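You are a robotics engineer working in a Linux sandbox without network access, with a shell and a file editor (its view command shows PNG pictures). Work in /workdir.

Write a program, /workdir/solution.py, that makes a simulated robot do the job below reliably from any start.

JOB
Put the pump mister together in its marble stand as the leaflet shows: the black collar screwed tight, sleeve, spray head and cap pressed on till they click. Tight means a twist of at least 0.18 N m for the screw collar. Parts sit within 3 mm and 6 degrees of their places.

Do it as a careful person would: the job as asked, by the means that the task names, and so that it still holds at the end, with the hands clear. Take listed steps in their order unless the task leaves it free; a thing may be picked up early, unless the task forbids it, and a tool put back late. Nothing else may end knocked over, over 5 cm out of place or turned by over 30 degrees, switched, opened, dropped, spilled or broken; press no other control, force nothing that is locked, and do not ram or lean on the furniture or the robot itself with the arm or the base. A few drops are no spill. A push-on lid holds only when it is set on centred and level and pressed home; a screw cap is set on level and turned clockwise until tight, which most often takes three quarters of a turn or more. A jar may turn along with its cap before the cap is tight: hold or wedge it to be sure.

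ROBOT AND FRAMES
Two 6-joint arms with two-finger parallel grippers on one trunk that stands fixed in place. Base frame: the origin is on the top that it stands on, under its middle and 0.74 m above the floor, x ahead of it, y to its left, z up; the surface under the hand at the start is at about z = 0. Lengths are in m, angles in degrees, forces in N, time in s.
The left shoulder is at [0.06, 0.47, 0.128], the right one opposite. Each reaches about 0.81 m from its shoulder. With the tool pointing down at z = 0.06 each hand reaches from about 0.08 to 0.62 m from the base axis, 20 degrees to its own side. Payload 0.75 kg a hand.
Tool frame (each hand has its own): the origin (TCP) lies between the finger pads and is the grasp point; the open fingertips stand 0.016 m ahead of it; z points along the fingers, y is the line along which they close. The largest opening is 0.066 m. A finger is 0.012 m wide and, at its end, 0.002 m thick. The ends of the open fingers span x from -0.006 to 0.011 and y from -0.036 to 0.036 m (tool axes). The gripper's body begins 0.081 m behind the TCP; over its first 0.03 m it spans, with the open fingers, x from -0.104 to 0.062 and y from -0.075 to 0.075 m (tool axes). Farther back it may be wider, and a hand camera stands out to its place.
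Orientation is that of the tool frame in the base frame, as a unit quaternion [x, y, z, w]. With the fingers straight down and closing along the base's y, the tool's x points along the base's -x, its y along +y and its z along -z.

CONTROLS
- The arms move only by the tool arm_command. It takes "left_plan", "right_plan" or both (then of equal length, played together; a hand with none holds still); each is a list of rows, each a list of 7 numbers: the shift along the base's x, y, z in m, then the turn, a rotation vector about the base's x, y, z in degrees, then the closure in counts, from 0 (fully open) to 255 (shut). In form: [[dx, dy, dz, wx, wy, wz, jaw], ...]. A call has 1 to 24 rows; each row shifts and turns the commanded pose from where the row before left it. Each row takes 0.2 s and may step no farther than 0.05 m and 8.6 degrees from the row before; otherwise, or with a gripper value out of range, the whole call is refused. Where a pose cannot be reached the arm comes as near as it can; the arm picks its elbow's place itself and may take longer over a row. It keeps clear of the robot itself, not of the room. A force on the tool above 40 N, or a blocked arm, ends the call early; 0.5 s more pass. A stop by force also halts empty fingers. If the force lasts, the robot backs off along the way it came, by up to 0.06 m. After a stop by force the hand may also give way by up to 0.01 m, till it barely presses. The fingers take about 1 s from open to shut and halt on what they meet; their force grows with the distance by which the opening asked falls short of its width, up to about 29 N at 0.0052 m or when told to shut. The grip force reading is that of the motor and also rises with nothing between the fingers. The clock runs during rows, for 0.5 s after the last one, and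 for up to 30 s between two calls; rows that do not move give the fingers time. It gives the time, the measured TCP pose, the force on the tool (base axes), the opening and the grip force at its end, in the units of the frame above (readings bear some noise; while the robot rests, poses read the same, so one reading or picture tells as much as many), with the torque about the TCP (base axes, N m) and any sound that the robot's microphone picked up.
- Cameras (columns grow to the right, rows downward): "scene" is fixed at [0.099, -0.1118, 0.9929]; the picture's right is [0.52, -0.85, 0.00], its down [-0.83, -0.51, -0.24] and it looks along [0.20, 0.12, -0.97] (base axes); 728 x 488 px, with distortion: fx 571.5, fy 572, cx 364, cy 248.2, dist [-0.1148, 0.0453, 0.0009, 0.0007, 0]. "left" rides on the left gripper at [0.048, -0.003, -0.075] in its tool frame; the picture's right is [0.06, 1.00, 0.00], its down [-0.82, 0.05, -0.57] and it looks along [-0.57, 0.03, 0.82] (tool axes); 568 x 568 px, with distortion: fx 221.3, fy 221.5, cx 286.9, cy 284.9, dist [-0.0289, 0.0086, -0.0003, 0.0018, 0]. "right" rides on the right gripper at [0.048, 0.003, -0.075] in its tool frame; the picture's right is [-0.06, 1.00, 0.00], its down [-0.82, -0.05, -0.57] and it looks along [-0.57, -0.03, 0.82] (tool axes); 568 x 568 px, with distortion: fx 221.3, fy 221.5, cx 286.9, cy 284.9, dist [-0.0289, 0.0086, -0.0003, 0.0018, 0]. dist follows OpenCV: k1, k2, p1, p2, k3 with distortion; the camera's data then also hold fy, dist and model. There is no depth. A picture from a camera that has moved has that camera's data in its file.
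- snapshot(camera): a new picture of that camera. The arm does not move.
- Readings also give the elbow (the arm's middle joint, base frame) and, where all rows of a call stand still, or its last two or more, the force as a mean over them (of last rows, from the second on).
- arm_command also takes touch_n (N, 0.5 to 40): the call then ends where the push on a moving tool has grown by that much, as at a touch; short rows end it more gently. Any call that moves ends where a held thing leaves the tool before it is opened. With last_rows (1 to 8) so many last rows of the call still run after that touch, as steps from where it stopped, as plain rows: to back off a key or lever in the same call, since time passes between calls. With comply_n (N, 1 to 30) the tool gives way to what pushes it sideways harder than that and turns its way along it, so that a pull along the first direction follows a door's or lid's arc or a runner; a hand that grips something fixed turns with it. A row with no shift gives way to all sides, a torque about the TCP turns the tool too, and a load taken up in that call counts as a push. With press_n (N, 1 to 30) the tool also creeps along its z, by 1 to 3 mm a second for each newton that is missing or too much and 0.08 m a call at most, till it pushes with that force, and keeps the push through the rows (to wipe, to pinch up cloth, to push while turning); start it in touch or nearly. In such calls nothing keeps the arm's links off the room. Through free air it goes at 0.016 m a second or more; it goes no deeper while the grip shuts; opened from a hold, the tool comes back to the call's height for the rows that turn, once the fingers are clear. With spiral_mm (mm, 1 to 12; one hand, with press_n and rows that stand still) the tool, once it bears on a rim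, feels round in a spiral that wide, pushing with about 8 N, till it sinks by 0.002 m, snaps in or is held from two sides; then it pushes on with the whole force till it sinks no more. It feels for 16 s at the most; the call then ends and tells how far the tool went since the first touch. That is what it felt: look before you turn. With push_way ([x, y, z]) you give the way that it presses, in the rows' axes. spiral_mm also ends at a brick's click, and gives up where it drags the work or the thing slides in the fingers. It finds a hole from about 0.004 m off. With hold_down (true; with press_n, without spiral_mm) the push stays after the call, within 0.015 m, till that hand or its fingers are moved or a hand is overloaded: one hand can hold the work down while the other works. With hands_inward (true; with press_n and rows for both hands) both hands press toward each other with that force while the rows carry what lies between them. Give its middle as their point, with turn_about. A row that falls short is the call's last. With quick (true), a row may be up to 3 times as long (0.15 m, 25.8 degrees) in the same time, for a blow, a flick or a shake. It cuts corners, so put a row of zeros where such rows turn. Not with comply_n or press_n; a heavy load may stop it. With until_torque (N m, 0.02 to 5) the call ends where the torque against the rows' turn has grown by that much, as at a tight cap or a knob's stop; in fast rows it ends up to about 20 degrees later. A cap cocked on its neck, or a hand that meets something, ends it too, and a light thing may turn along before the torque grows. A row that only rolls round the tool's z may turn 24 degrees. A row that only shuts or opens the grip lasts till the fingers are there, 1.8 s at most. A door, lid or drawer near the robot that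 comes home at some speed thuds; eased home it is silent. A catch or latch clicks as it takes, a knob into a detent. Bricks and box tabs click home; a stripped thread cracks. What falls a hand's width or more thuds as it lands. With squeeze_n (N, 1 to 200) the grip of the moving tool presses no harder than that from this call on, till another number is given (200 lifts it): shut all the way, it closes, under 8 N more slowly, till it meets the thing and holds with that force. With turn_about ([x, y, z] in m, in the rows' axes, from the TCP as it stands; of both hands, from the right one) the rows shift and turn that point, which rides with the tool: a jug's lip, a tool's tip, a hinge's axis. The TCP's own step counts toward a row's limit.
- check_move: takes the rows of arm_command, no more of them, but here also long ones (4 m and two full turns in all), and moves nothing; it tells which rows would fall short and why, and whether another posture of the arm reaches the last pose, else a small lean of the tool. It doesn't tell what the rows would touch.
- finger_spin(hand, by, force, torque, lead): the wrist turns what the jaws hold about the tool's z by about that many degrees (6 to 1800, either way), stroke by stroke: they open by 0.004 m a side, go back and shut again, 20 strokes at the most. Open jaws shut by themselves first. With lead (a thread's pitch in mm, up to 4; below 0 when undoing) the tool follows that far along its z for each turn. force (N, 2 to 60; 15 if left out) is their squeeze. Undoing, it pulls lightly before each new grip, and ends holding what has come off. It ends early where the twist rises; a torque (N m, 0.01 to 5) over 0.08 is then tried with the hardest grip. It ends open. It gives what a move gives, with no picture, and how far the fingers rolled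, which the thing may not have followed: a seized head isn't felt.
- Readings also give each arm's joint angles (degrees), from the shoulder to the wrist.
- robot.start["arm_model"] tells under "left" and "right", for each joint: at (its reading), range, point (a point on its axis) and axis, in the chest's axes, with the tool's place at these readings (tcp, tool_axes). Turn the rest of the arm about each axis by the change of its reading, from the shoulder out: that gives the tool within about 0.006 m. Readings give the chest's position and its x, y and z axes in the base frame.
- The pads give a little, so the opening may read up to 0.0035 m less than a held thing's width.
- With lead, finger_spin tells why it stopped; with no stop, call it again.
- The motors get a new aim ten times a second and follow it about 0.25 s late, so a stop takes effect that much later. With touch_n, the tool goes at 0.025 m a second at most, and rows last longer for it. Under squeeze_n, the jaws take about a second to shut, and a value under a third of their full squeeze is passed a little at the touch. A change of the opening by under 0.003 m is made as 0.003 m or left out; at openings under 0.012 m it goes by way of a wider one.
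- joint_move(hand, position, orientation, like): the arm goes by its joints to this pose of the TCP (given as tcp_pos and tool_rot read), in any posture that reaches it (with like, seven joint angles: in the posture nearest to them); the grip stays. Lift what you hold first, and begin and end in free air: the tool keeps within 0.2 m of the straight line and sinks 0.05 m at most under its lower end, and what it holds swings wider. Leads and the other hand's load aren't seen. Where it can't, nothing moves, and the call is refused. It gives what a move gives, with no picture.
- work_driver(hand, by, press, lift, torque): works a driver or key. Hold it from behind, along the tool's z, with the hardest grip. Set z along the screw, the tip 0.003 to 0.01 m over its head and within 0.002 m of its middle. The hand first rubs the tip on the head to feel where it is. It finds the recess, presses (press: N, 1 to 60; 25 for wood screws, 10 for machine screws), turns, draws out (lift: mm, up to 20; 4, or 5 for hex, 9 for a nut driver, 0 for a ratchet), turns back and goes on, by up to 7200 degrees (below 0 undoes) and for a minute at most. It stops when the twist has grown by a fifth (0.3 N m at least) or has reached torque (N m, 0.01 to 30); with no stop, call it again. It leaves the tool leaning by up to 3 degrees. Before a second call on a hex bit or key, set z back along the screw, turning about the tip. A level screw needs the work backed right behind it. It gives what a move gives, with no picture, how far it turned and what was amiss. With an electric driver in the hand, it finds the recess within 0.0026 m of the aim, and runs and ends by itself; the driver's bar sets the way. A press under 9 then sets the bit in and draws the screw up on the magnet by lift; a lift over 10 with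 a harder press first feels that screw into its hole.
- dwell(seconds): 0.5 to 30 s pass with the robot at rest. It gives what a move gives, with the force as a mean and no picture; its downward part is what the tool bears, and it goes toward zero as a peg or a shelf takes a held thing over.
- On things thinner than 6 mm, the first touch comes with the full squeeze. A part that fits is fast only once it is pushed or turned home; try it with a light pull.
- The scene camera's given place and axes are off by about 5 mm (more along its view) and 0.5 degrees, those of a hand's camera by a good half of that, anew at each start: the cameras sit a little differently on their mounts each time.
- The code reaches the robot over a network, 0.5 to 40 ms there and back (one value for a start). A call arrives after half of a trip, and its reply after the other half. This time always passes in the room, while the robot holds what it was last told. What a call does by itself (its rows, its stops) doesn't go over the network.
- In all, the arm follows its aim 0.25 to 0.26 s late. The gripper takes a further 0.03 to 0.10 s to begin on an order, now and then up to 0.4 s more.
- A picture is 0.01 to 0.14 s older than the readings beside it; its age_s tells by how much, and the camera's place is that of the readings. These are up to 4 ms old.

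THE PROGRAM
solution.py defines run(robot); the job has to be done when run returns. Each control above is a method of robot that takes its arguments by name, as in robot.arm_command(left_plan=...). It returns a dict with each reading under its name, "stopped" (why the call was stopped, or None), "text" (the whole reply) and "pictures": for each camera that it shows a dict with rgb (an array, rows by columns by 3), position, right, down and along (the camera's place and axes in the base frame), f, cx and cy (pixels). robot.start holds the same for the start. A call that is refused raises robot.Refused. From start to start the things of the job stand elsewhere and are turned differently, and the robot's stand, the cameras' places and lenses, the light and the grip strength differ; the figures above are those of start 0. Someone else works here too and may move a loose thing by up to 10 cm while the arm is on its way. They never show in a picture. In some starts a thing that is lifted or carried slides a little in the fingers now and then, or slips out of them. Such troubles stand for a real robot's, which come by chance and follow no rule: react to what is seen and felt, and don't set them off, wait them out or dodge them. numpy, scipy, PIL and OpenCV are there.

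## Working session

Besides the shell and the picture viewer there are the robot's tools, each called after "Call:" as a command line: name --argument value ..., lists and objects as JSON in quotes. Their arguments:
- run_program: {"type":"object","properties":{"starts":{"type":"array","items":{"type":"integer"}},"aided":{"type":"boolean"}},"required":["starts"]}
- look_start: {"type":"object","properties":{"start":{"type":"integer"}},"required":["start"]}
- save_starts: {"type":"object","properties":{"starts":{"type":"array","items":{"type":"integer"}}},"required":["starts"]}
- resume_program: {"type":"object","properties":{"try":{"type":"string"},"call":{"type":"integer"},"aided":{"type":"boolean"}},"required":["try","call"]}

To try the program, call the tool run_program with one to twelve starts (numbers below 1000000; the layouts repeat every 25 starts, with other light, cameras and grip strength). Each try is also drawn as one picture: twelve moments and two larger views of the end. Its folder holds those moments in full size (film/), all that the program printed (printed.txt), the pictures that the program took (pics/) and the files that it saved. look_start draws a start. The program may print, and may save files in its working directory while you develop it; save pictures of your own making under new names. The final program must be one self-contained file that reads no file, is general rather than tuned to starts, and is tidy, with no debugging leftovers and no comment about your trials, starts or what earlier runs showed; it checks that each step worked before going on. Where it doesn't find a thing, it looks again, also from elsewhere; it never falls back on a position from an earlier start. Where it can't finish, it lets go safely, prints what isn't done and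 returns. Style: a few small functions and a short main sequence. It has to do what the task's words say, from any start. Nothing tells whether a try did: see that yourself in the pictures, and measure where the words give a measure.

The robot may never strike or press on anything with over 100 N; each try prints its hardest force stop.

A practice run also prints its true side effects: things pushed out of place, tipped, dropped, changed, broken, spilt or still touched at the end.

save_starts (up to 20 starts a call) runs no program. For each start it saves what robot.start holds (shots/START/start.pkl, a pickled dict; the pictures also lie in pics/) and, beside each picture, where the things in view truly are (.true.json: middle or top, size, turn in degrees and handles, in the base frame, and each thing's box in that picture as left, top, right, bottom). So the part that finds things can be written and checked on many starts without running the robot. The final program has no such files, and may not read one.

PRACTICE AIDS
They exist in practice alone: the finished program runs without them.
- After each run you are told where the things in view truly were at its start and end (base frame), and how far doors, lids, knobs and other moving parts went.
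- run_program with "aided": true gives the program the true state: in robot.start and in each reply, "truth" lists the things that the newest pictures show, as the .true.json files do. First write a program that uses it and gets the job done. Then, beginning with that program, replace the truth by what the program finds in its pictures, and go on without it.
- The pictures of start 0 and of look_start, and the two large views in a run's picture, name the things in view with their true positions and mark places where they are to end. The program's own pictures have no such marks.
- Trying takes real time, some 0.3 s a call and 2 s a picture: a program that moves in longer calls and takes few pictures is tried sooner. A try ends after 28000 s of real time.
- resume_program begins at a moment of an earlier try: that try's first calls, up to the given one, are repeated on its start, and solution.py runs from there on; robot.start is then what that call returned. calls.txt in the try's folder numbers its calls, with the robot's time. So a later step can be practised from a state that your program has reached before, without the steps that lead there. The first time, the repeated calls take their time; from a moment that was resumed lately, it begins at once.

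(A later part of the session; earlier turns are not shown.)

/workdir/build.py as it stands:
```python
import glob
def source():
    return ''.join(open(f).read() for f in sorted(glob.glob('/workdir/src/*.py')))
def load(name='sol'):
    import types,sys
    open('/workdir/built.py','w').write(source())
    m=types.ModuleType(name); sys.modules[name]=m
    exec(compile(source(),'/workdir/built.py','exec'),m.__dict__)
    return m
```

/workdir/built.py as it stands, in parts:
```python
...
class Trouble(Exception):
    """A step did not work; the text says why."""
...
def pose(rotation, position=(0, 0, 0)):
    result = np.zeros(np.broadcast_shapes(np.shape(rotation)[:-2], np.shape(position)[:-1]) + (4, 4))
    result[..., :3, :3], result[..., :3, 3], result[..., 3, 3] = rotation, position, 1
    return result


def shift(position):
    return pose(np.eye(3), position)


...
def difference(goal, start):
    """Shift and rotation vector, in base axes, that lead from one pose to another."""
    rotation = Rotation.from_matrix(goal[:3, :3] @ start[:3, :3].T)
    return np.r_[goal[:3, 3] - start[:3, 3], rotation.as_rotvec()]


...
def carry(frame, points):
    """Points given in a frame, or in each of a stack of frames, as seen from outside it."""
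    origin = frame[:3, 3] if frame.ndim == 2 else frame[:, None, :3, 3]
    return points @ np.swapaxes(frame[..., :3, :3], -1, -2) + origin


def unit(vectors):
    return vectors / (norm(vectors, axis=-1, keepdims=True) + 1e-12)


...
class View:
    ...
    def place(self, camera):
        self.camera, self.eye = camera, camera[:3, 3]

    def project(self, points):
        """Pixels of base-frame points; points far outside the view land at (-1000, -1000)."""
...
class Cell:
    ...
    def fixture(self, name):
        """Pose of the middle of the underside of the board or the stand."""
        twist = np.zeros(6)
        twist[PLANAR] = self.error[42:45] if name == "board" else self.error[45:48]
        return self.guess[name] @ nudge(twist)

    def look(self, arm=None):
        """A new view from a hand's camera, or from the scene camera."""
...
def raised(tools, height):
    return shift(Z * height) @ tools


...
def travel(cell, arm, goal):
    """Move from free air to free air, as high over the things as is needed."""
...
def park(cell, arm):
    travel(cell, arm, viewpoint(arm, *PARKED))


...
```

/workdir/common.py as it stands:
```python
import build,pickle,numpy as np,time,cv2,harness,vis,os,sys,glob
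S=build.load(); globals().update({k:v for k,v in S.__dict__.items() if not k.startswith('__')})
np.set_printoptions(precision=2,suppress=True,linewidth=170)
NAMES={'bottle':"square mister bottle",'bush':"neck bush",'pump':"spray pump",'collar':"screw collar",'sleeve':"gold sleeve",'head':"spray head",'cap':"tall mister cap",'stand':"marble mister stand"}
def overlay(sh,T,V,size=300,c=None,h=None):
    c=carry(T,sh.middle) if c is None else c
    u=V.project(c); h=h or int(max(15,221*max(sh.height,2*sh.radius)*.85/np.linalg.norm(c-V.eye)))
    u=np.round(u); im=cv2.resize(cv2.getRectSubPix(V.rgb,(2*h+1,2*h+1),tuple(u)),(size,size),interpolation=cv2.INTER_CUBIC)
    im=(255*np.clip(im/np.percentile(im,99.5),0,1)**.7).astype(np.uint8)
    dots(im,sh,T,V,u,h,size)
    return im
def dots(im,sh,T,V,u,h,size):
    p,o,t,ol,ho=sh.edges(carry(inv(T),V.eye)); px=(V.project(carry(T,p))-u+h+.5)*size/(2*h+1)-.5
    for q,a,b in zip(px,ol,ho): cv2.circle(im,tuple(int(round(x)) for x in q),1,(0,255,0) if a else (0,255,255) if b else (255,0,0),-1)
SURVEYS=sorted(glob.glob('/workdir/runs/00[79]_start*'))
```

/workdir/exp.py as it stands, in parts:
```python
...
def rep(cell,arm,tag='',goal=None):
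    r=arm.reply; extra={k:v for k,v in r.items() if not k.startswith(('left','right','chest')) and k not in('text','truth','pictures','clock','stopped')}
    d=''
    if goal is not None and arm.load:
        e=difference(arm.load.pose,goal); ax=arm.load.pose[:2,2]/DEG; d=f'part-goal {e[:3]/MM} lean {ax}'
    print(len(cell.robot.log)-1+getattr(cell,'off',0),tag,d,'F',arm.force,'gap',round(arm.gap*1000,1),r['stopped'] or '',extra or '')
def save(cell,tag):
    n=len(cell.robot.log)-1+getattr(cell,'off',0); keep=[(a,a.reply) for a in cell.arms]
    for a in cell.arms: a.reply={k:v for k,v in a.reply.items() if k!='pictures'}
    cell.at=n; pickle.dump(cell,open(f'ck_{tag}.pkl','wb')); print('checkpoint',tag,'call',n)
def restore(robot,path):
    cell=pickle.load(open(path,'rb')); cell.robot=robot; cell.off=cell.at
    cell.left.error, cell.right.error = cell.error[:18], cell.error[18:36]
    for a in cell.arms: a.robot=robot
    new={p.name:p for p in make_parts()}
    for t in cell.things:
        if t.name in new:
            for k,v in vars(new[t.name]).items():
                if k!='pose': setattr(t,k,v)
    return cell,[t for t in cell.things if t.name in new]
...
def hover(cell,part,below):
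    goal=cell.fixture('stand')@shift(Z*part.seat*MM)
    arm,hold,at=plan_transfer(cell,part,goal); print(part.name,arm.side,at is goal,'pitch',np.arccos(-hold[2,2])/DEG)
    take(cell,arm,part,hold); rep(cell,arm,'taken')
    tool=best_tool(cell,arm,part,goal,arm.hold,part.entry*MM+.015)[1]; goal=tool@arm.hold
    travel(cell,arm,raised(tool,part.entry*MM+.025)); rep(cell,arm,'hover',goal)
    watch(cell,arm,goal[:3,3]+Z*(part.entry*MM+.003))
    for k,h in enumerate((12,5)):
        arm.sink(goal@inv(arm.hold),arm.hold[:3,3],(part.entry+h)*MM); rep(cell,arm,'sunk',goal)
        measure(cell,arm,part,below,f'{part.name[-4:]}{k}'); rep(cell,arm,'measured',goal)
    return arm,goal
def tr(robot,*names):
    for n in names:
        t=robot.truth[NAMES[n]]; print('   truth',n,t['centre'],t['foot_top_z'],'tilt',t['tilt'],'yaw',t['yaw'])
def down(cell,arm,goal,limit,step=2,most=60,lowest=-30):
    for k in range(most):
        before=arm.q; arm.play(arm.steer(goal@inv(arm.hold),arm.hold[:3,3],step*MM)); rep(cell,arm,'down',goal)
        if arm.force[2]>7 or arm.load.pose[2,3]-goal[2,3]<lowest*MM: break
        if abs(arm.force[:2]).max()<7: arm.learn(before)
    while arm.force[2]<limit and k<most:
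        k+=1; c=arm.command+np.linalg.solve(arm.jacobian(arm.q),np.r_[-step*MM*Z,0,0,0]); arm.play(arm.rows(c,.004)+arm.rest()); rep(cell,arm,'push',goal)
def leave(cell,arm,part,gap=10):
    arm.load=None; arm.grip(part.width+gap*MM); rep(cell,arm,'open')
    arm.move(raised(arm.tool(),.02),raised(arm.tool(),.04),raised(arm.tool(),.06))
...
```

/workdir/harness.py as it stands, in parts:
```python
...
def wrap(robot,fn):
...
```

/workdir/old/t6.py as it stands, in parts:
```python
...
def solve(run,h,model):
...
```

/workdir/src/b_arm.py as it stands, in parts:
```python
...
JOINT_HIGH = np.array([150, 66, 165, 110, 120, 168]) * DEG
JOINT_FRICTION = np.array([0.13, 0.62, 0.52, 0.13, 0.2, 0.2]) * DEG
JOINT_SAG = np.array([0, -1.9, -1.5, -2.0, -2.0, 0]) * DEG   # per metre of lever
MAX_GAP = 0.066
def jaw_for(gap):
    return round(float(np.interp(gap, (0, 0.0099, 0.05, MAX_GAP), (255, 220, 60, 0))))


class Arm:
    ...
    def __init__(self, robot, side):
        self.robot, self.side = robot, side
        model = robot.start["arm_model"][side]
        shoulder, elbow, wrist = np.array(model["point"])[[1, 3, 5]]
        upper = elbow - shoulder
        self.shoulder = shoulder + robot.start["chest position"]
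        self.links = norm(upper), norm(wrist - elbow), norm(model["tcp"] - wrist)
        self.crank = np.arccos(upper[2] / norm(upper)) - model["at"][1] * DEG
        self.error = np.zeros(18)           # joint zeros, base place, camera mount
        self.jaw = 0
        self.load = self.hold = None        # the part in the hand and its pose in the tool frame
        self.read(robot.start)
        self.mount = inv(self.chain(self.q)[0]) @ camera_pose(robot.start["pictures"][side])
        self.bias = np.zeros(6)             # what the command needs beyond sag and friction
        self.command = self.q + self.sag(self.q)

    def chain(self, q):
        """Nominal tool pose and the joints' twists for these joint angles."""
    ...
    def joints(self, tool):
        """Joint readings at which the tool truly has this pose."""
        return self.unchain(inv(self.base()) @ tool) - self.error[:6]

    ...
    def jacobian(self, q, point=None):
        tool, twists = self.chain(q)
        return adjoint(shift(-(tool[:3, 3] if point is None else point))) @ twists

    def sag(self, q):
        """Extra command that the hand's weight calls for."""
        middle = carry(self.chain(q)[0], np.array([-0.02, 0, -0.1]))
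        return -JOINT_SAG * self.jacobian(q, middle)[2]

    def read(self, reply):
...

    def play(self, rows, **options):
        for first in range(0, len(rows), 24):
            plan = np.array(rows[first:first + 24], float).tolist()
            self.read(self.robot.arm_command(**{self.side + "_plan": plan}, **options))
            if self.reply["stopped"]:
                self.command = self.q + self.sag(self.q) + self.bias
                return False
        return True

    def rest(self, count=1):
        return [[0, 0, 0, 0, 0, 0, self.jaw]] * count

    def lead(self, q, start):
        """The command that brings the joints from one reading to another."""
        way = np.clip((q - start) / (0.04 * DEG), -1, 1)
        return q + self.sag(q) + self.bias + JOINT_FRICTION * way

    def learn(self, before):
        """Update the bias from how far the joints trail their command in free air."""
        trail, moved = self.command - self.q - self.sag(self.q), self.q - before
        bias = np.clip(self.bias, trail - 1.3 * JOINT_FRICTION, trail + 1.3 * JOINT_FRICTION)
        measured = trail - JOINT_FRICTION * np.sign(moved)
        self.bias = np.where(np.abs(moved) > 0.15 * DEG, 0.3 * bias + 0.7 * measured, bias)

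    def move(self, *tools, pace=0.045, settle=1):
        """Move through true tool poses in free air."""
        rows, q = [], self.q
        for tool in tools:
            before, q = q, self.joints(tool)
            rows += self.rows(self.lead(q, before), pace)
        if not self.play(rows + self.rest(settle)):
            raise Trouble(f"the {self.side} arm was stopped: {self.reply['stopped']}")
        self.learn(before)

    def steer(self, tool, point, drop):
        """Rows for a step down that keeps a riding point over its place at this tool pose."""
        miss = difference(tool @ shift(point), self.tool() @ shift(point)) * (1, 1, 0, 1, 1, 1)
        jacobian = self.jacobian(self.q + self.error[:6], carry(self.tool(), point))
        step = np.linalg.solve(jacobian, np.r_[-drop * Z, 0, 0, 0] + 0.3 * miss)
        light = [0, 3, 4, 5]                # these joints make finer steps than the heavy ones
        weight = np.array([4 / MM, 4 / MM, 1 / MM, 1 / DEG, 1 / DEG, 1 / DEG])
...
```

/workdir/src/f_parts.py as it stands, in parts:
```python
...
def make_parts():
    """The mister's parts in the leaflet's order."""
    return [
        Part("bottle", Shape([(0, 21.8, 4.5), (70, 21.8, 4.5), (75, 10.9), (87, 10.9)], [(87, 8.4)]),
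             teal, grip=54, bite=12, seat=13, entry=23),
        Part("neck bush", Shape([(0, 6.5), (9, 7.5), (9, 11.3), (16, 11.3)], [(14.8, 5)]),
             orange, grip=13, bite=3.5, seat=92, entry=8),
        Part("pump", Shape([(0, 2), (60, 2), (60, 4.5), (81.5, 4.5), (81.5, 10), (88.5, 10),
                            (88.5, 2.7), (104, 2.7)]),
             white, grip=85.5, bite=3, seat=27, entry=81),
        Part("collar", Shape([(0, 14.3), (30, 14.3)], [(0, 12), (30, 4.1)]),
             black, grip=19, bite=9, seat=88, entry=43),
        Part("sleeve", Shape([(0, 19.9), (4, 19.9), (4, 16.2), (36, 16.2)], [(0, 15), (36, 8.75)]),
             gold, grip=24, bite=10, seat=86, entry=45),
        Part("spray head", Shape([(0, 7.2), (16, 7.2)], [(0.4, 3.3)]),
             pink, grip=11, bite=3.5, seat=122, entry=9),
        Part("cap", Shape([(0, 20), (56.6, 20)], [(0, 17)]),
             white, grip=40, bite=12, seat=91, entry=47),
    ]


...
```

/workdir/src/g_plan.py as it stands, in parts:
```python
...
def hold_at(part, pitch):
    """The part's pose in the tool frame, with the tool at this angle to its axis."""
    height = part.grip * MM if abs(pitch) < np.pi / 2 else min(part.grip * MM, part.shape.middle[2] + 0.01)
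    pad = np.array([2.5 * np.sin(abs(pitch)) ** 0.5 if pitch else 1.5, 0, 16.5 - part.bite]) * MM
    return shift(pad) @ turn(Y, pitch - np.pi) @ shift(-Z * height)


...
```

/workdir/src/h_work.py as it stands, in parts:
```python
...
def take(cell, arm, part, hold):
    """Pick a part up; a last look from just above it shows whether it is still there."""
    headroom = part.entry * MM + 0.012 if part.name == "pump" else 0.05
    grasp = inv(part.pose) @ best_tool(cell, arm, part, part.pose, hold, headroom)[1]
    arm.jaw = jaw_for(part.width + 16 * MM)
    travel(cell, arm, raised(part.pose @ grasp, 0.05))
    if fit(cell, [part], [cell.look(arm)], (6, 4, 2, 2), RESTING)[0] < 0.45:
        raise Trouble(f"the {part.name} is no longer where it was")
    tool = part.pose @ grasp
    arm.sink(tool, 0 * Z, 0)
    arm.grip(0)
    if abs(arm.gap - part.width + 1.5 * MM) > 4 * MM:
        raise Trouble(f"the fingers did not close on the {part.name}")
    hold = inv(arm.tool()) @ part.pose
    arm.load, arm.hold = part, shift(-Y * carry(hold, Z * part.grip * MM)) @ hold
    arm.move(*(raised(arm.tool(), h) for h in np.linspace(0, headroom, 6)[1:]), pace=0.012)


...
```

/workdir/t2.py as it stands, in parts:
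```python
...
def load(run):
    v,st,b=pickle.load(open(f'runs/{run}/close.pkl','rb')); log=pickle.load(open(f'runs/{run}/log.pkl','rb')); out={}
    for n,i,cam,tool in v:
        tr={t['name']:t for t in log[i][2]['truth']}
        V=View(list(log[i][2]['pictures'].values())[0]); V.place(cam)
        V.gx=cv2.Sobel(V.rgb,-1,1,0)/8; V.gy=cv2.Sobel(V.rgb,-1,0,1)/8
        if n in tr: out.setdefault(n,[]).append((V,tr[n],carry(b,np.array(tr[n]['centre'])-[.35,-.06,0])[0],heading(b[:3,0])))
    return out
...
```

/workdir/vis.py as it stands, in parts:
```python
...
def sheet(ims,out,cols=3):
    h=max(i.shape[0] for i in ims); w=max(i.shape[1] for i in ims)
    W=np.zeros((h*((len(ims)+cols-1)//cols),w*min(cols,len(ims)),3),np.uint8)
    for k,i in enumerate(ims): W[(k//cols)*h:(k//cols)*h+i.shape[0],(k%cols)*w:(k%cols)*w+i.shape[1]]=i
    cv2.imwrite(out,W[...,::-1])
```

```bash
cd /workdir; python3 - <<'E'
s=open('src/b_arm.py').read()
s=s.replace('''        self.bias = np.zeros(6)             # what the command needs beyond sag and friction
        self.command = self.q + self.sag(self.q)
''','''        self.command = self.q + self.sag(self.q)    # best estimate of the motors' aim
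''')
s=s[:s.index("    def play(self")]+'''    def play(self, rows, **options):
        for first in range(0, len(rows), 24):
            plan = np.array(rows[first:first + 24], float).tolist()
            self.read(self.robot.arm_command(**{self.side + "_plan": plan}, **options))
            if self.reply["stopped"]:
                self.command = self.q + self.sag(self.q)
                return False
        return True

    def rest(self, count=1):
        return [[0, 0, 0, 0, 0, 0, self.jaw]] * count

    def lead(self, q, start):
        """The command that brings the joints from one reading to another."""
        return q + self.sag(q) + JOINT_FRICTION * np.clip((q - start) / (0.04 * DEG), -1, 1)

    def learn(self, before):
        """Update the estimate of the command from where the joints came to rest in free air."""
        free = self.q + self.sag(self.q)
        possible = np.clip(self.command, free - 1.3 * JOINT_FRICTION, free + 1.3 * JOINT_FRICTION)
        moved = np.abs(self.q - before) > 0.15 * DEG
        self.command = possible + 0.6 * moved * (self.lead(self.q, before) - possible)

    def move(self, *tools, pace=0.045, settle=2):
        """Move through true tool poses in free air."""
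        rows, q = [], self.q
        for tool in tools:
            before, q = q, self.joints(tool)
            rows += self.rows(self.lead(q, before), pace)
        if not self.play(rows + self.rest(settle)):
            raise Trouble(f"the {self.side} arm was stopped: {self.reply['stopped']}")
        self.learn(before)

    def step_down(self, tool, point, drop):
        """One step down that steers a point of the hand over its place at this tool pose."""
        miss = difference(tool @ shift(point), self.tool() @ shift(point))
        miss = np.r_[0.7 * np.clip(miss[:2], -3 * MM, 3 * MM), -drop, 0.4 * miss[3:]]
        step = np.linalg.solve(self.jacobian(self.q, carry(self.chain(self.q)[0], point)), miss)
        if abs(step[0]) > 0.015 * DEG:      # take up the play of the waist's friction
            step[0] += np.sign(step[0]) * max(JOINT_FRICTION[0] - np.sign(step[0]) * self.slip, 0)
        before = self.q[0]
        self.play(self.rows(self.command + step, 0.004) + self.rest())
        self.slip = np.clip(self.slip + step[0] - self.q[0] + before, -JOINT_FRICTION[0], JOINT_FRICTION[0])

    def sink(self, tool, point, height):
        """Come down in free air, step by step, to a height over a tool pose."""
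        for _ in range(25):
            way = carry(self.tool(), point)[2] - carry(tool, point)[2] - height
            if way < 0.6 * MM:
                break
            self.step_down(tool, point, np.clip(0.5 * way, min(way, 2 * MM), 10 * MM))

    def grip(self, gap, **options):
        """Open or shut the fingers to this gap and wait for them."""
        self.jaw = jaw_for(gap)
        self.play(self.rest(3), **options)
'''
s=s.replace('''        self.command = possible + 0.6 * moved * (self.lead(self.q, before) - possible)
''','''        self.command = possible + 0.6 * moved * (self.lead(self.q, before) - possible)
        self.slip = self.command[0] - self.q[0]
''').replace('''        self.jaw = 0
''','''        self.jaw = self.slip = 0
''').replace("[0.13, 0.62, 0.52, 0.13, 0.2, 0.2]","[0.1, 0.64, 0.48, 0.15, 0.16, 0.17]").replace("[0, -1.9, -1.5, -2.0, -2.0, 0]","[0, -2.0, -1.3, -3.5, -3.5, 0]")
open('src/b_arm.py','w').write(s)
s=open('src/h_work.py').read()
s=s.replace('''    arm.sink(tool, 0 * Z, 0)
''','''    arm.move(raised(tool, 0.025), pace=0.01)
    arm.sink(tool, 0 * Z, 0)
''')
open('src/h_work.py','w').write(s)
s=open('src/f_parts.py').read()
s=s.replace("seat=92, entry=8","seat=91, entry=9")
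open('src/f_parts.py','w').write(s)
s=open('exp.py').read()
s=s.replace('''    travel(cell,arm,raised(tool,part.entry*MM+.025)); rep''','''    travel(cell,arm,raised(tool,part.entry*MM+(.035 if part.name!='pump' else .02))); arm.move(raised(tool,part.entry*MM+(.022 if part.name!='pump' else .014)),pace=.01); rep''')
s=s[:s.index("def down(")]+'''def down(cell,arm,goal,limit,step=2,most=60,lowest=-30):
    for k in range(most):
        arm.step_down(goal@inv(arm.hold),arm.hold[:3,3],step*MM); rep(cell,arm,'down',goal)
        if arm.force[2]>limit or arm.load.pose[2,3]-goal[2,3]<lowest*MM or arm.reply['stopped']: break
'''+s[s.index("def leave("):]
s=s.replace("    for a in cell.arms: a.robot=robot\n","    for a in cell.arms:\n        a.robot=robot\n        if hasattr(a,'bias'): a.command=a.command-a.bias; del a.bias; a.slip=0\n")
open('exp.py','w').write(s)
E
cat > solution.py <<'E'
import sys; sys.path.insert(0,'/workdir')
from exp import *
def main(robot):
    cell,parts=restore(robot,'/workdir/runs/012_start5/ck_bush.pkl')
    parts[1].pose=cell.fixture('stand')@shift(Z*91*MM)
    for a in cell.arms: park(cell,a)
    part=parts[2]; below=parts[:2]
    arm,goal=hover(cell,part,below); save(cell,'hover'); tr(robot,'pump','bottle')
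def run(robot): harness.wrap(robot,main)
E
```

```text
(no output)
```

Call:
resume_program --try "012_start5" --call 129 --aided true

```text
start 5: the program ran to its end; ended at 207 s after 13 calls; force stops 0; side effects: mister board is still touched; picture: runs/013_start5/film.png
truly, at the start (base frame, m): square mister bottle middle [0.21, 0.079, 0.056], turned -145.0 degrees; neck bush middle [0.415, 0.145, 0.02], turned -156.0 degrees; spray pump middle [0.425, 0.065, 0.07], turned 90.0 degrees; screw collar middle [0.433, -0.341, 0.015], turned 27.0 degrees; gold sleeve middle [0.457, -0.094, 0.03], turned 138.0 degrees; spray head middle [0.291, -0.321, 0.008], turned -127.0 degrees; tall mister cap middle [0.323, -0.172, 0.041], turned -153.0 degrees; marble mister stand middle [0.34, -0.06, 0.03], turned -90.0 degrees; mister work board middle [0.35, -0.06, 0.049], turned -90.0 degrees; mister leaflet middle [0.61, -0.06, 0.133], turned -90.0 degrees; black sock tray middle [0.285, -0.525, 0.018], turned -90.0 degrees
truly, at the end (base frame, m): square mister bottle middle [0.34, -0.06, 0.069], turned 179.0 degrees; neck bush middle [0.34, -0.06, 0.111], turned -175.0 degrees; spray pump middle [0.425, 0.065, 0.07], turned 90.0 degrees; screw collar middle [0.433, -0.341, 0.015], turned 27.0 degrees; gold sleeve middle [0.457, -0.094, 0.03], turned 138.0 degrees; spray head middle [0.291, -0.321, 0.008], turned -127.0 degrees; tall mister cap middle [0.323, -0.172, 0.041], turned -153.0 degrees; marble mister stand middle [0.34, -0.06, 0.03], turned -90.0 degrees; mister work board middle [0.35, -0.06, 0.049], turned -90.0 degrees; mister leaflet middle [0.61, -0.06, 0.133], turned -90.0 degrees; black sock tray middle [0.285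, -0.525, 0.018], turned -90.0 degrees
```

```bash
cd /workdir; cat runs/013_start5/dev.txt
```

```text
pump left True pitch 29.99999999999999
Traceback (most recent call last):
  File "/workdir/harness.py", line 41, in wrap
    try: fn(p)
         ~~^^^
  File "solution.py", line 8, in main
    arm,goal=hover(cell,part,below); save(cell,'hover'); tr(robot,'pump','bottle')
             ~~~~~^^^^^^^^^^^^^^^^^
  File "/workdir/exp.py", line 51, in hover
    take(cell,arm,part,hold); rep(cell,arm,'taken')
    ~~~~^^^^^^^^^^^^^^^^^^^^
  File "/workdir/built.py", line 1053, in take
    raise Trouble(f"the fingers did not close on the {part.name}")
sol.Trouble: the fingers did not close on the pump
calls 14 real 36
```

```bash
cd /workdir; cat > last.py <<'E'
from common import *
run=glob.glob(f'runs/{sys.argv[1]}_*')[0]; log=pickle.load(open(run+'/log.pkl','rb')); side=sys.argv[2]
for i,(n,kw,r) in list(enumerate(log))[int(sys.argv[3]):int(sys.argv[4]) if len(sys.argv)>4 else None]:
    if side+'_tcp_pos' in r and (side+'_plan' in kw or n!='arm_command'):
        rows=np.array(kw.get(side+'_plan',[[0]*7]))
        print(i,n[:6],len(rows),rows[:,:3].sum(0)*1000,'->',np.array(r[side+'_tcp_pos'])*1000,r[side+'_ft_force'],r[side+'_finger_gap'],r[side+'_finger_force'],r['stopped'] or '')
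    else: print(i,n,kw.get('camera',''))
E
python3 last.py 013 left 0; ls runs/013_start5/film runs/013_start5/pics
```

```text
0 start 1 [0 0 0] -> [342.9 -54.6 165.8] [-6.1, 10.5, -3.5] 0.0324 0.0 
1 arm_co 17 [-178.29  388.18   50.89] -> [166.5 331.4 229.8] [1.7, -3.7, 2.3] 0.0324 0.1 
2 arm_command 
3 arm_command 
4 arm_co 24 [ 244.61 -244.49  -47.22] -> [407.6  91.1 173. ] [-5.6, 8.2, -2.6] 0.0364 0.1 
5 arm_co 4 [ 14.81 -20.19 -14.49] -> [423.2  71.  159.1] [-6.2, 8.5, -2.5] 0.0364 0.0 
6 snapshot left
7 arm_co 7 [ -2.43   2.49 -29.69] -> [422.1  71.6 134.1] [-0.6, 1.6, 1.6] 0.0364 0.1 
8 arm_co 5 [ -0.09   0.07 -10.01] -> [422.3  71.8 124.8] [0.8, -1.9, 4.0] 0.0364 0.0 
9 arm_co 4 [-0.15  0.04 -7.21] -> [421.7  71.5 117.9] [1.0, -1.2, 3.0] 0.0364 0.0 
10 arm_co 3 [ 1.33  1.23 -3.74] -> [421.7  71.2 113.9] [1.0, -3.1, 3.6] 0.0364 0.1 
11 arm_co 2 [ 0.4   0.61 -2.  ] -> [422.4  71.5 112. ] [0.3, -1.7, 3.1] 0.0364 0.1 
12 arm_co 2 [-0.09  0.44 -1.56] -> [422.1  72.3 110.4] [0.7, -1.5, 3.5] 0.0364 0.2 
13 arm_co 3 [0. 0. 0.] -> [422.1  72.5 110.2] [-3.1, 5.1, 2.3] 0.0318 30.7 
runs/013_start5/film:
00_110s.png
01_116s.png
02_125s.png
03_132s.png
04_139s.png
05_150s.png
06_159s.png
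07_168s.png
08_178s.png
09_189s.png
10_200s.png
11_207s.png

runs/013_start5/pics:
161_right.json
161_right.png
168_left.json
168_left.png
```

View /workdir/runs/013_start5/film.png

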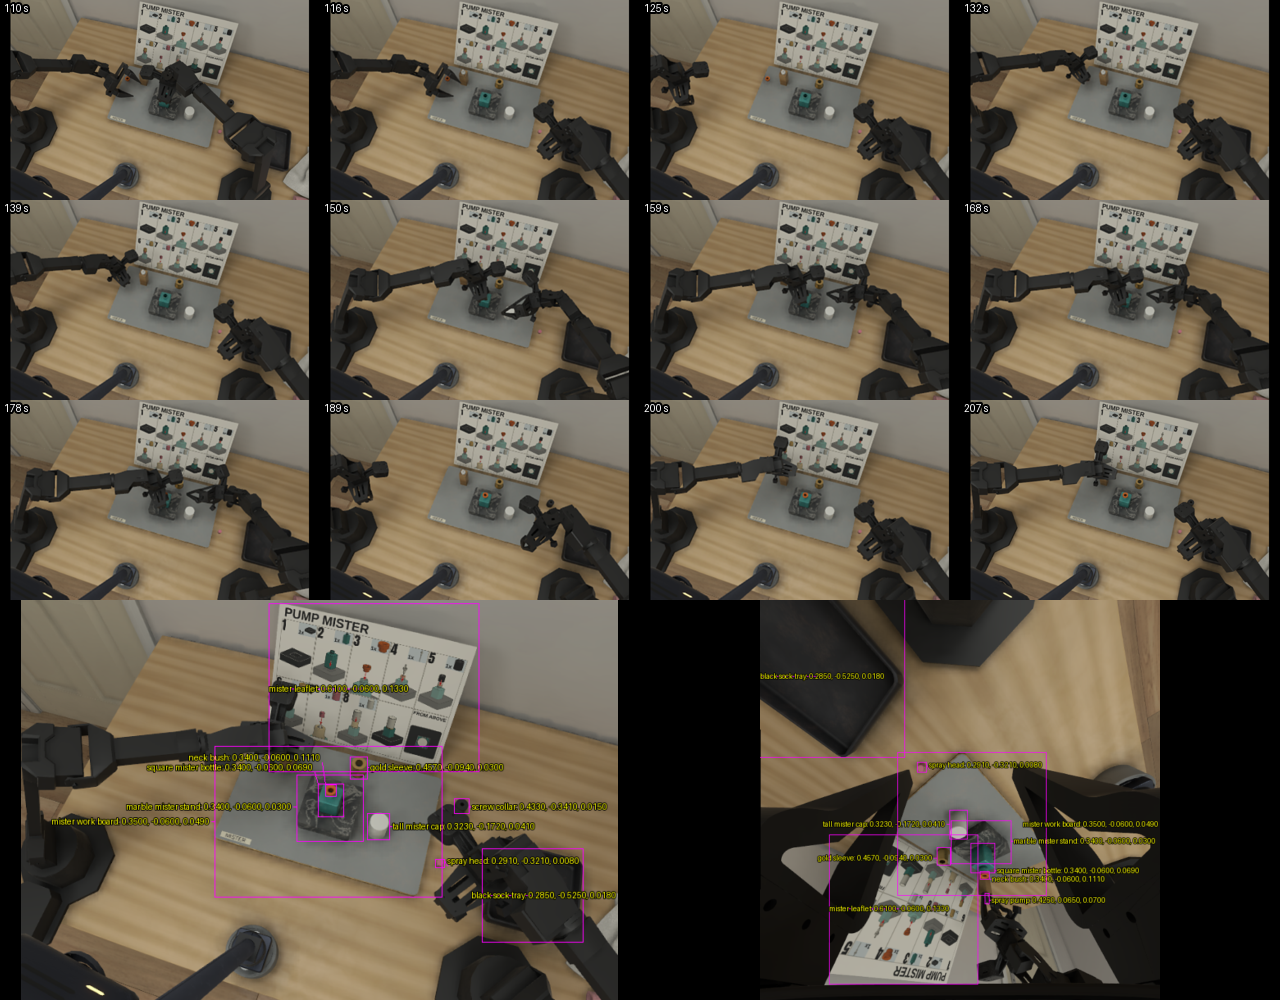

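```bash
cd /workdir; python3 - <<'E'
s=open('src/f_parts.py').read()
s=s.replace("white, grip=85.5, bite=3,","white, grip=98.5, bite=6,")
open('src/f_parts.py','w').write(s)
s=open('src/g_plan.py').read()
s=s.replace('''    height = part.grip * MM if abs(pitch) < np.pi / 2 else min(part.grip * MM, part.shape.middle[2] + 0.01)
    pad = np.array([2.5 * np.sin(abs(pitch)) ** 0.5 if pitch else 1.5, 0, 16.5 - part.bite]) * MM
''','''    height = part.grip * MM if abs(pitch) < 100 * DEG else part.shape.height - part.grip * MM
    pad = np.array([0 if part.name == "collar" and pitch == 0 else 3, 0, 16.5 - part.bite]) * MM
''')
open('src/g_plan.py','w').write(s)
E
cat > solution.py <<'E'
import sys; sys.path.insert(0,'/workdir')
from exp import *
def main(robot):
    cell,parts=restore(robot,'/workdir/runs/012_start5/ck_bush.pkl')
    parts[1].pose=cell.fixture('stand')@shift(Z*91*MM)
    for a in cell.arms: park(cell,a)
    part=parts[2]; below=parts[:2]
    arm,goal=hover(cell,part,below); save(cell,'hover'); tr(robot,'pump','bottle')
def run(robot): harness.wrap(robot,main)
E
```

```text
(no output)
```

Call:
resume_program --try "012_start5" --call 129 --aided true

```text
start 5: the program ran to its end; ended at 223 s after 23 calls; force stops 0; side effects: mister pump is still touched; picture: runs/014_start5/film.png
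truly, at the start (base frame, m): square mister bottle middle [0.21, 0.079, 0.056], turned -145.0 degrees; neck bush middle [0.415, 0.145, 0.02], turned -156.0 degrees; spray pump middle [0.425, 0.065, 0.07], turned 90.0 degrees; screw collar middle [0.433, -0.341, 0.015], turned 27.0 degrees; gold sleeve middle [0.457, -0.094, 0.03], turned 138.0 degrees; spray head middle [0.291, -0.321, 0.008], turned -127.0 degrees; tall mister cap middle [0.323, -0.172, 0.041], turned -153.0 degrees; marble mister stand middle [0.34, -0.06, 0.03], turned -90.0 degrees; mister work board middle [0.35, -0.06, 0.049], turned -90.0 degrees; mister leaflet middle [0.61, -0.06, 0.133], turned -90.0 degrees; black sock tray middle [0.285, -0.525, 0.018], turned -90.0 degrees
truly, at the end (base frame, m): square mister bottle middle [0.34, -0.06, 0.069], turned 179.0 degrees; neck bush middle [0.34, -0.06, 0.111], turned -175.0 degrees; spray pump middle [0.343, -0.062, 0.173], turned 81.0 degrees; gold sleeve middle [0.457, -0.094, 0.03], turned 138.0 degrees; spray head middle [0.291, -0.321, 0.008], turned -127.0 degrees; tall mister cap middle [0.323, -0.172, 0.041], turned -153.0 degrees; marble mister stand middle [0.34, -0.06, 0.03], turned -90.0 degrees; mister work board middle [0.35, -0.06, 0.049], turned -90.0 degrees; mister leaflet middle [0.61, -0.06, 0.133], turned -90.0 degrees; black sock tray middle [0.285, -0.525, 0.018], turned -90.0 degrees
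```

```bash
cd /workdir; cat runs/014_start5/dev.txt; python3 last.py 014 left 6
```

```text
pump left True pitch 29.99999999999999
142 taken  F [ 0.7 -1.  -4.4] gap 4.8  
144 hover part-goal [ 1.07 -0.86 94.27] lean [0.1  0.38] F [ 0.3 -1.9  4.1] gap 4.8  
147 sunk part-goal [ 1.02  1.62 89.64] lean [ 0.2  -0.36] F [-4.   8.  -3.2] gap 4.8  
   measured 0.43 [ 0.24  1.33 -0.77] [ 1.74  0.73 -0.02] anchor [(np.float64(0.81), array([ 0.41, -0.38, -0.13])), (np.float64(0.34), array([-1.19,  0.45, -0.11]))]
149 measured part-goal [ 1.25  2.95 88.86] lean [ 0.93 -2.1 ] F [-4.   8.  -3.2] gap 4.8  
150 sunk part-goal [ 1.63  0.04 81.72] lean [ 0.76 -1.93] F [ 5.8 -8.   4. ] gap 4.8  
   measured 0.47 [-1.19  1.64 -1.57] [2.24 1.69 0.  ] anchor [(np.float64(0.8), array([ 0.76, -0.12, -0.18])), (np.float64(0.32), array([-1.07,  0.53, -0.14]))]
152 measured part-goal [ 0.45  1.69 80.15] lean [ 2.45 -4.16] F [ 5.8 -8.   4. ] gap 4.8  
checkpoint hover call 152
   truth pump [0.343, -0.062, 0.173] [0.121, 0.225] tilt 1 yaw 81.0
   truth bottle [0.34, -0.06, 0.069] [0.025, 0.112] tilt 0 yaw 179.0
calls 24 real 64
6 arm_co 6 [  0.03   3.61 -30.49] -> [427.5  70.8 148.6] [1.1, -1.7, 3.3] 0.0214 0.1 
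7 arm_co 5 [-1.81 -0.62 -9.97] -> [427.6  71.4 139.2] [1.3, -0.7, 3.2] 0.0214 0.1 
8 arm_co 4 [-0.82 -0.12 -7.45] -> [426.9  71.8 131.4] [1.1, -0.6, 2.9] 0.0214 0.0 
9 arm_co 3 [-0.24 -0.37 -3.56] -> [426.8  71.3 127.1] [1.3, -0.4, 4.5] 0.0214 0.1 
10 arm_co 2 [-0.14  0.   -2.  ] -> [426.6  71.3 125.7] [0.4, -0.7, 3.2] 0.0214 0.1 
11 arm_co 2 [ 0.02  0.02 -1.41] -> [426.4  71.5 123.9] [1.1, 0.4, 3.4] 0.0214 0.1 
12 arm_co 3 [0. 0. 0.] -> [426.5  71.7 123.3] [-0.4, 2.0, 4.7] 0.0044 31.4 
13 arm_co 13 [  0.39   1.23 109.66] -> [426.3  70.2 213. ] [0.7, -1.0, -4.4] 0.0048 30.7 
14 arm_co 8 [ -86.16 -123.75   27.31] -> [338.1 -50.  255.4] [-7.3, 12.1, -6.1] 0.0048 31.2 
15 arm_co 5 [  3.57  -2.21 -22.55] -> [342.9 -53.3 237.6] [0.3, -1.9, 4.1] 0.0048 30.5 
16 arm_command 
17 arm_command 
18 arm_co 3 [-1.81 -0.22 -1.27] -> [343.  -52.2 233. ] [-4.0, 8.0, -3.2] 0.0048 30.6 
19 snapshot left
20 snapshot right
21 arm_co 7 [-1.64 -0.33 -2.  ] -> [343.2 -54.7 225.8] [5.8, -8.0, 4.0] 0.0048 30.7 
22 snapshot left
23 snapshot right
```

View /workdir/runs/014_start5/m_pump1.png

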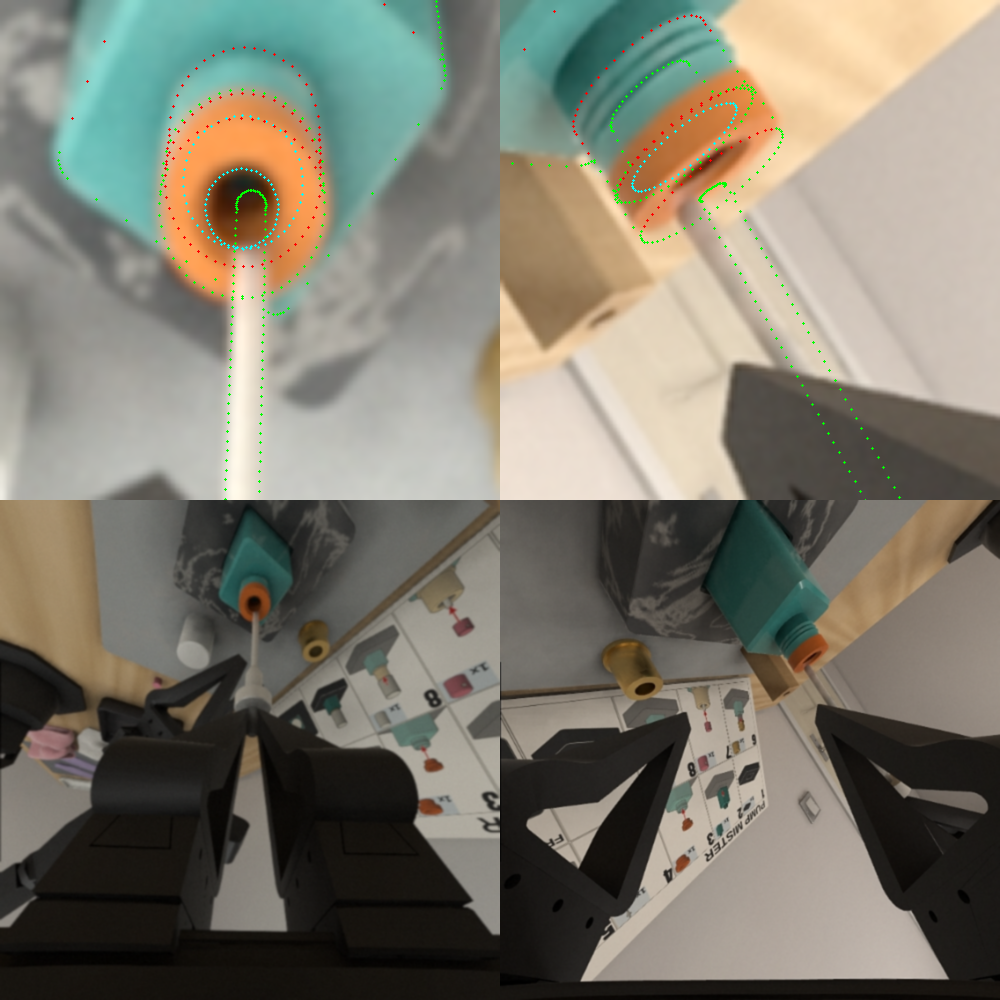

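```bash
cd /workdir; ls runs/014_start5/pics; python3 - <<'E'
import cv2,glob,numpy as np
f=sorted(glob.glob('runs/014_start5/pics/*left.png'))
a=cv2.imread(f[-1]); print(f)
c=a[80:250,235:335].astype(np.float32); c=cv2.resize(c,None,fx=6,fy=6,interpolation=cv2.INTER_CUBIC); c=255*np.clip(c/np.percentile(c,99.7),0,1)**.8
g=sorted(glob.glob('runs/014_start5/film/*.png')); b=cv2.imread(g[-1]); print(b.shape)
l=cv2.imread('runs/012_start5/pics/'+sorted(x for x in __import__('os').listdir('runs/012_start5/pics') if x.endswith('png'))[0])
cv2.imwrite('v/a.png',c.astype(np.uint8))
E
```

```text
162_right.json
162_right.png
168_left.json
168_left.png
184_left.json
184_left.png
185_right.json
185_right.png
187_left.json
187_left.png
188_right.json
188_right.png
['runs/014_start5/pics/168_left.png', 'runs/014_start5/pics/184_left.png', 'runs/014_start5/pics/187_left.png']
(400, 640, 3)
```

View /workdir/v/a.png

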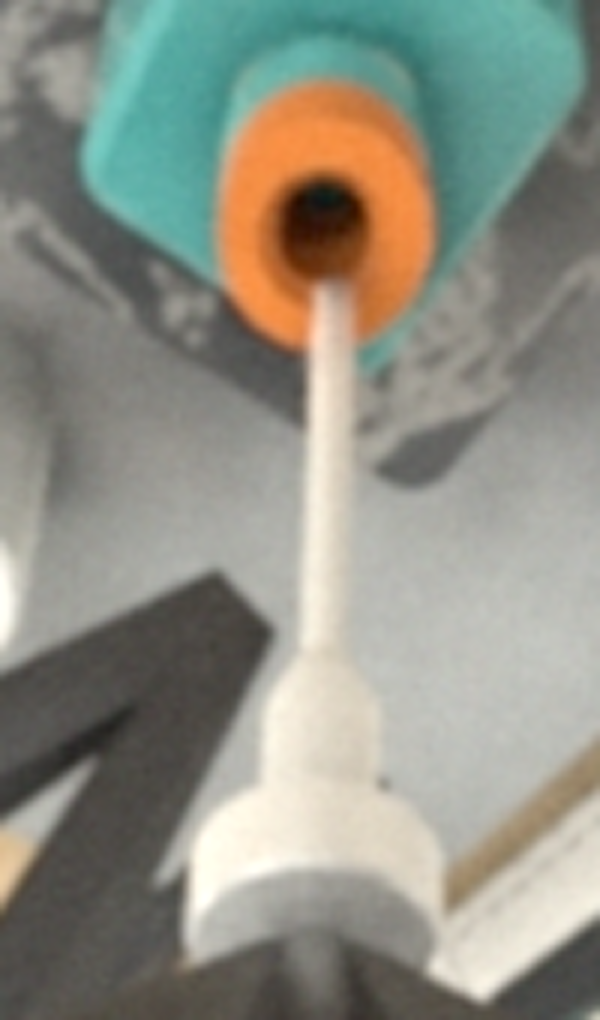

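```bash
cd /workdir; cat > off.py <<'E'
from exp import *
def at(run,ck):
    run=glob.glob(f'/workdir/runs/{run}_*')[0]; log=pickle.load(open(run+'/log.pkl','rb'))
    class R:
        Refused=Exception
        def snapshot(s,camera):
            for n,kw,r in log[s.i::-1]:
                if n=='snapshot' and kw['camera']==camera: return r
    r=R(); cell=pickle.load(open(f'{run}/ck_{ck}.pkl','rb')); r.i=cell.at-getattr(cell,'off',0)
    return restore(r,f'{run}/ck_{ck}.pkl')
E
cat > t12.py <<'E'
from off import *
cell,parts=at('014','hover'); p=parts[2]
L,Rr=cell.look(cell.left),cell.look(cell.right)
for v in (L,Rr):
    e=v.eye.copy(); poses=[t.pose for t in parts[:2]]
    s=fit(cell,parts[:2],[v],(14,10,6,4,2,2),np.array([3,3,3,.01,.01,.01])); v.place(poses[0]@inv(parts[0].pose)@v.camera)
    for t,k in zip(parts,poses): t.pose=k
    print(s,(v.eye-e)/MM,unit(parts[1].centre-v.eye),v.tool[:3,2],v.hands[v.arm][0]/DEG)
print(p.pose)
p.pose=shift([.343,-.062,.121])
print(fit(cell,[p],[L],(10,6,4,2,2),np.array([1,1,1,4,4,.1])),p.pose[:3,3]/MM,p.pose[:2,2]/DEG)
ims=[overlay(p.shape,p.pose,L,900,carry(p.pose,Z*.065),85),overlay(p.shape,p.pose,Rr,900,carry(p.pose,Z*.01),70)]
for t in parts[:2]: dots(ims[1],t.shape,t.pose,Rr,np.round(Rr.project(carry(p.pose,Z*.01))),70,900)
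vis.sheet(ims,'v/a.png',2)
E
python3 t12.py
```

```text
(np.float64(0.8011890695885593), np.float64(52.80687272324187)) [ 0.9  -0.26 -0.59] [ 0.23 -0.39 -0.89] [ 0.25 -0.43 -0.87] [-61.28  30.55  50.91  -1.04  69.86  -0.3 ]
(np.float64(0.8193478130396126), np.float64(60.51202792571263)) [0.35 4.35 0.75] [ 0.27  0.91 -0.32] [ 0.33  0.78 -0.54] [ 40.4    1.38 125.06  92.38  21.6  -68.69]
[[ 0.98  0.18  0.04  0.34]
 [-0.18  0.98 -0.07 -0.06]
 [-0.05  0.06  1.    0.12]
 [ 0.    0.    0.    1.  ]]
(np.float64(0.5508564912588417), np.float64(6.770683499183484)) [343.03 -63.2  121.04] [-0.87  0.61]
```

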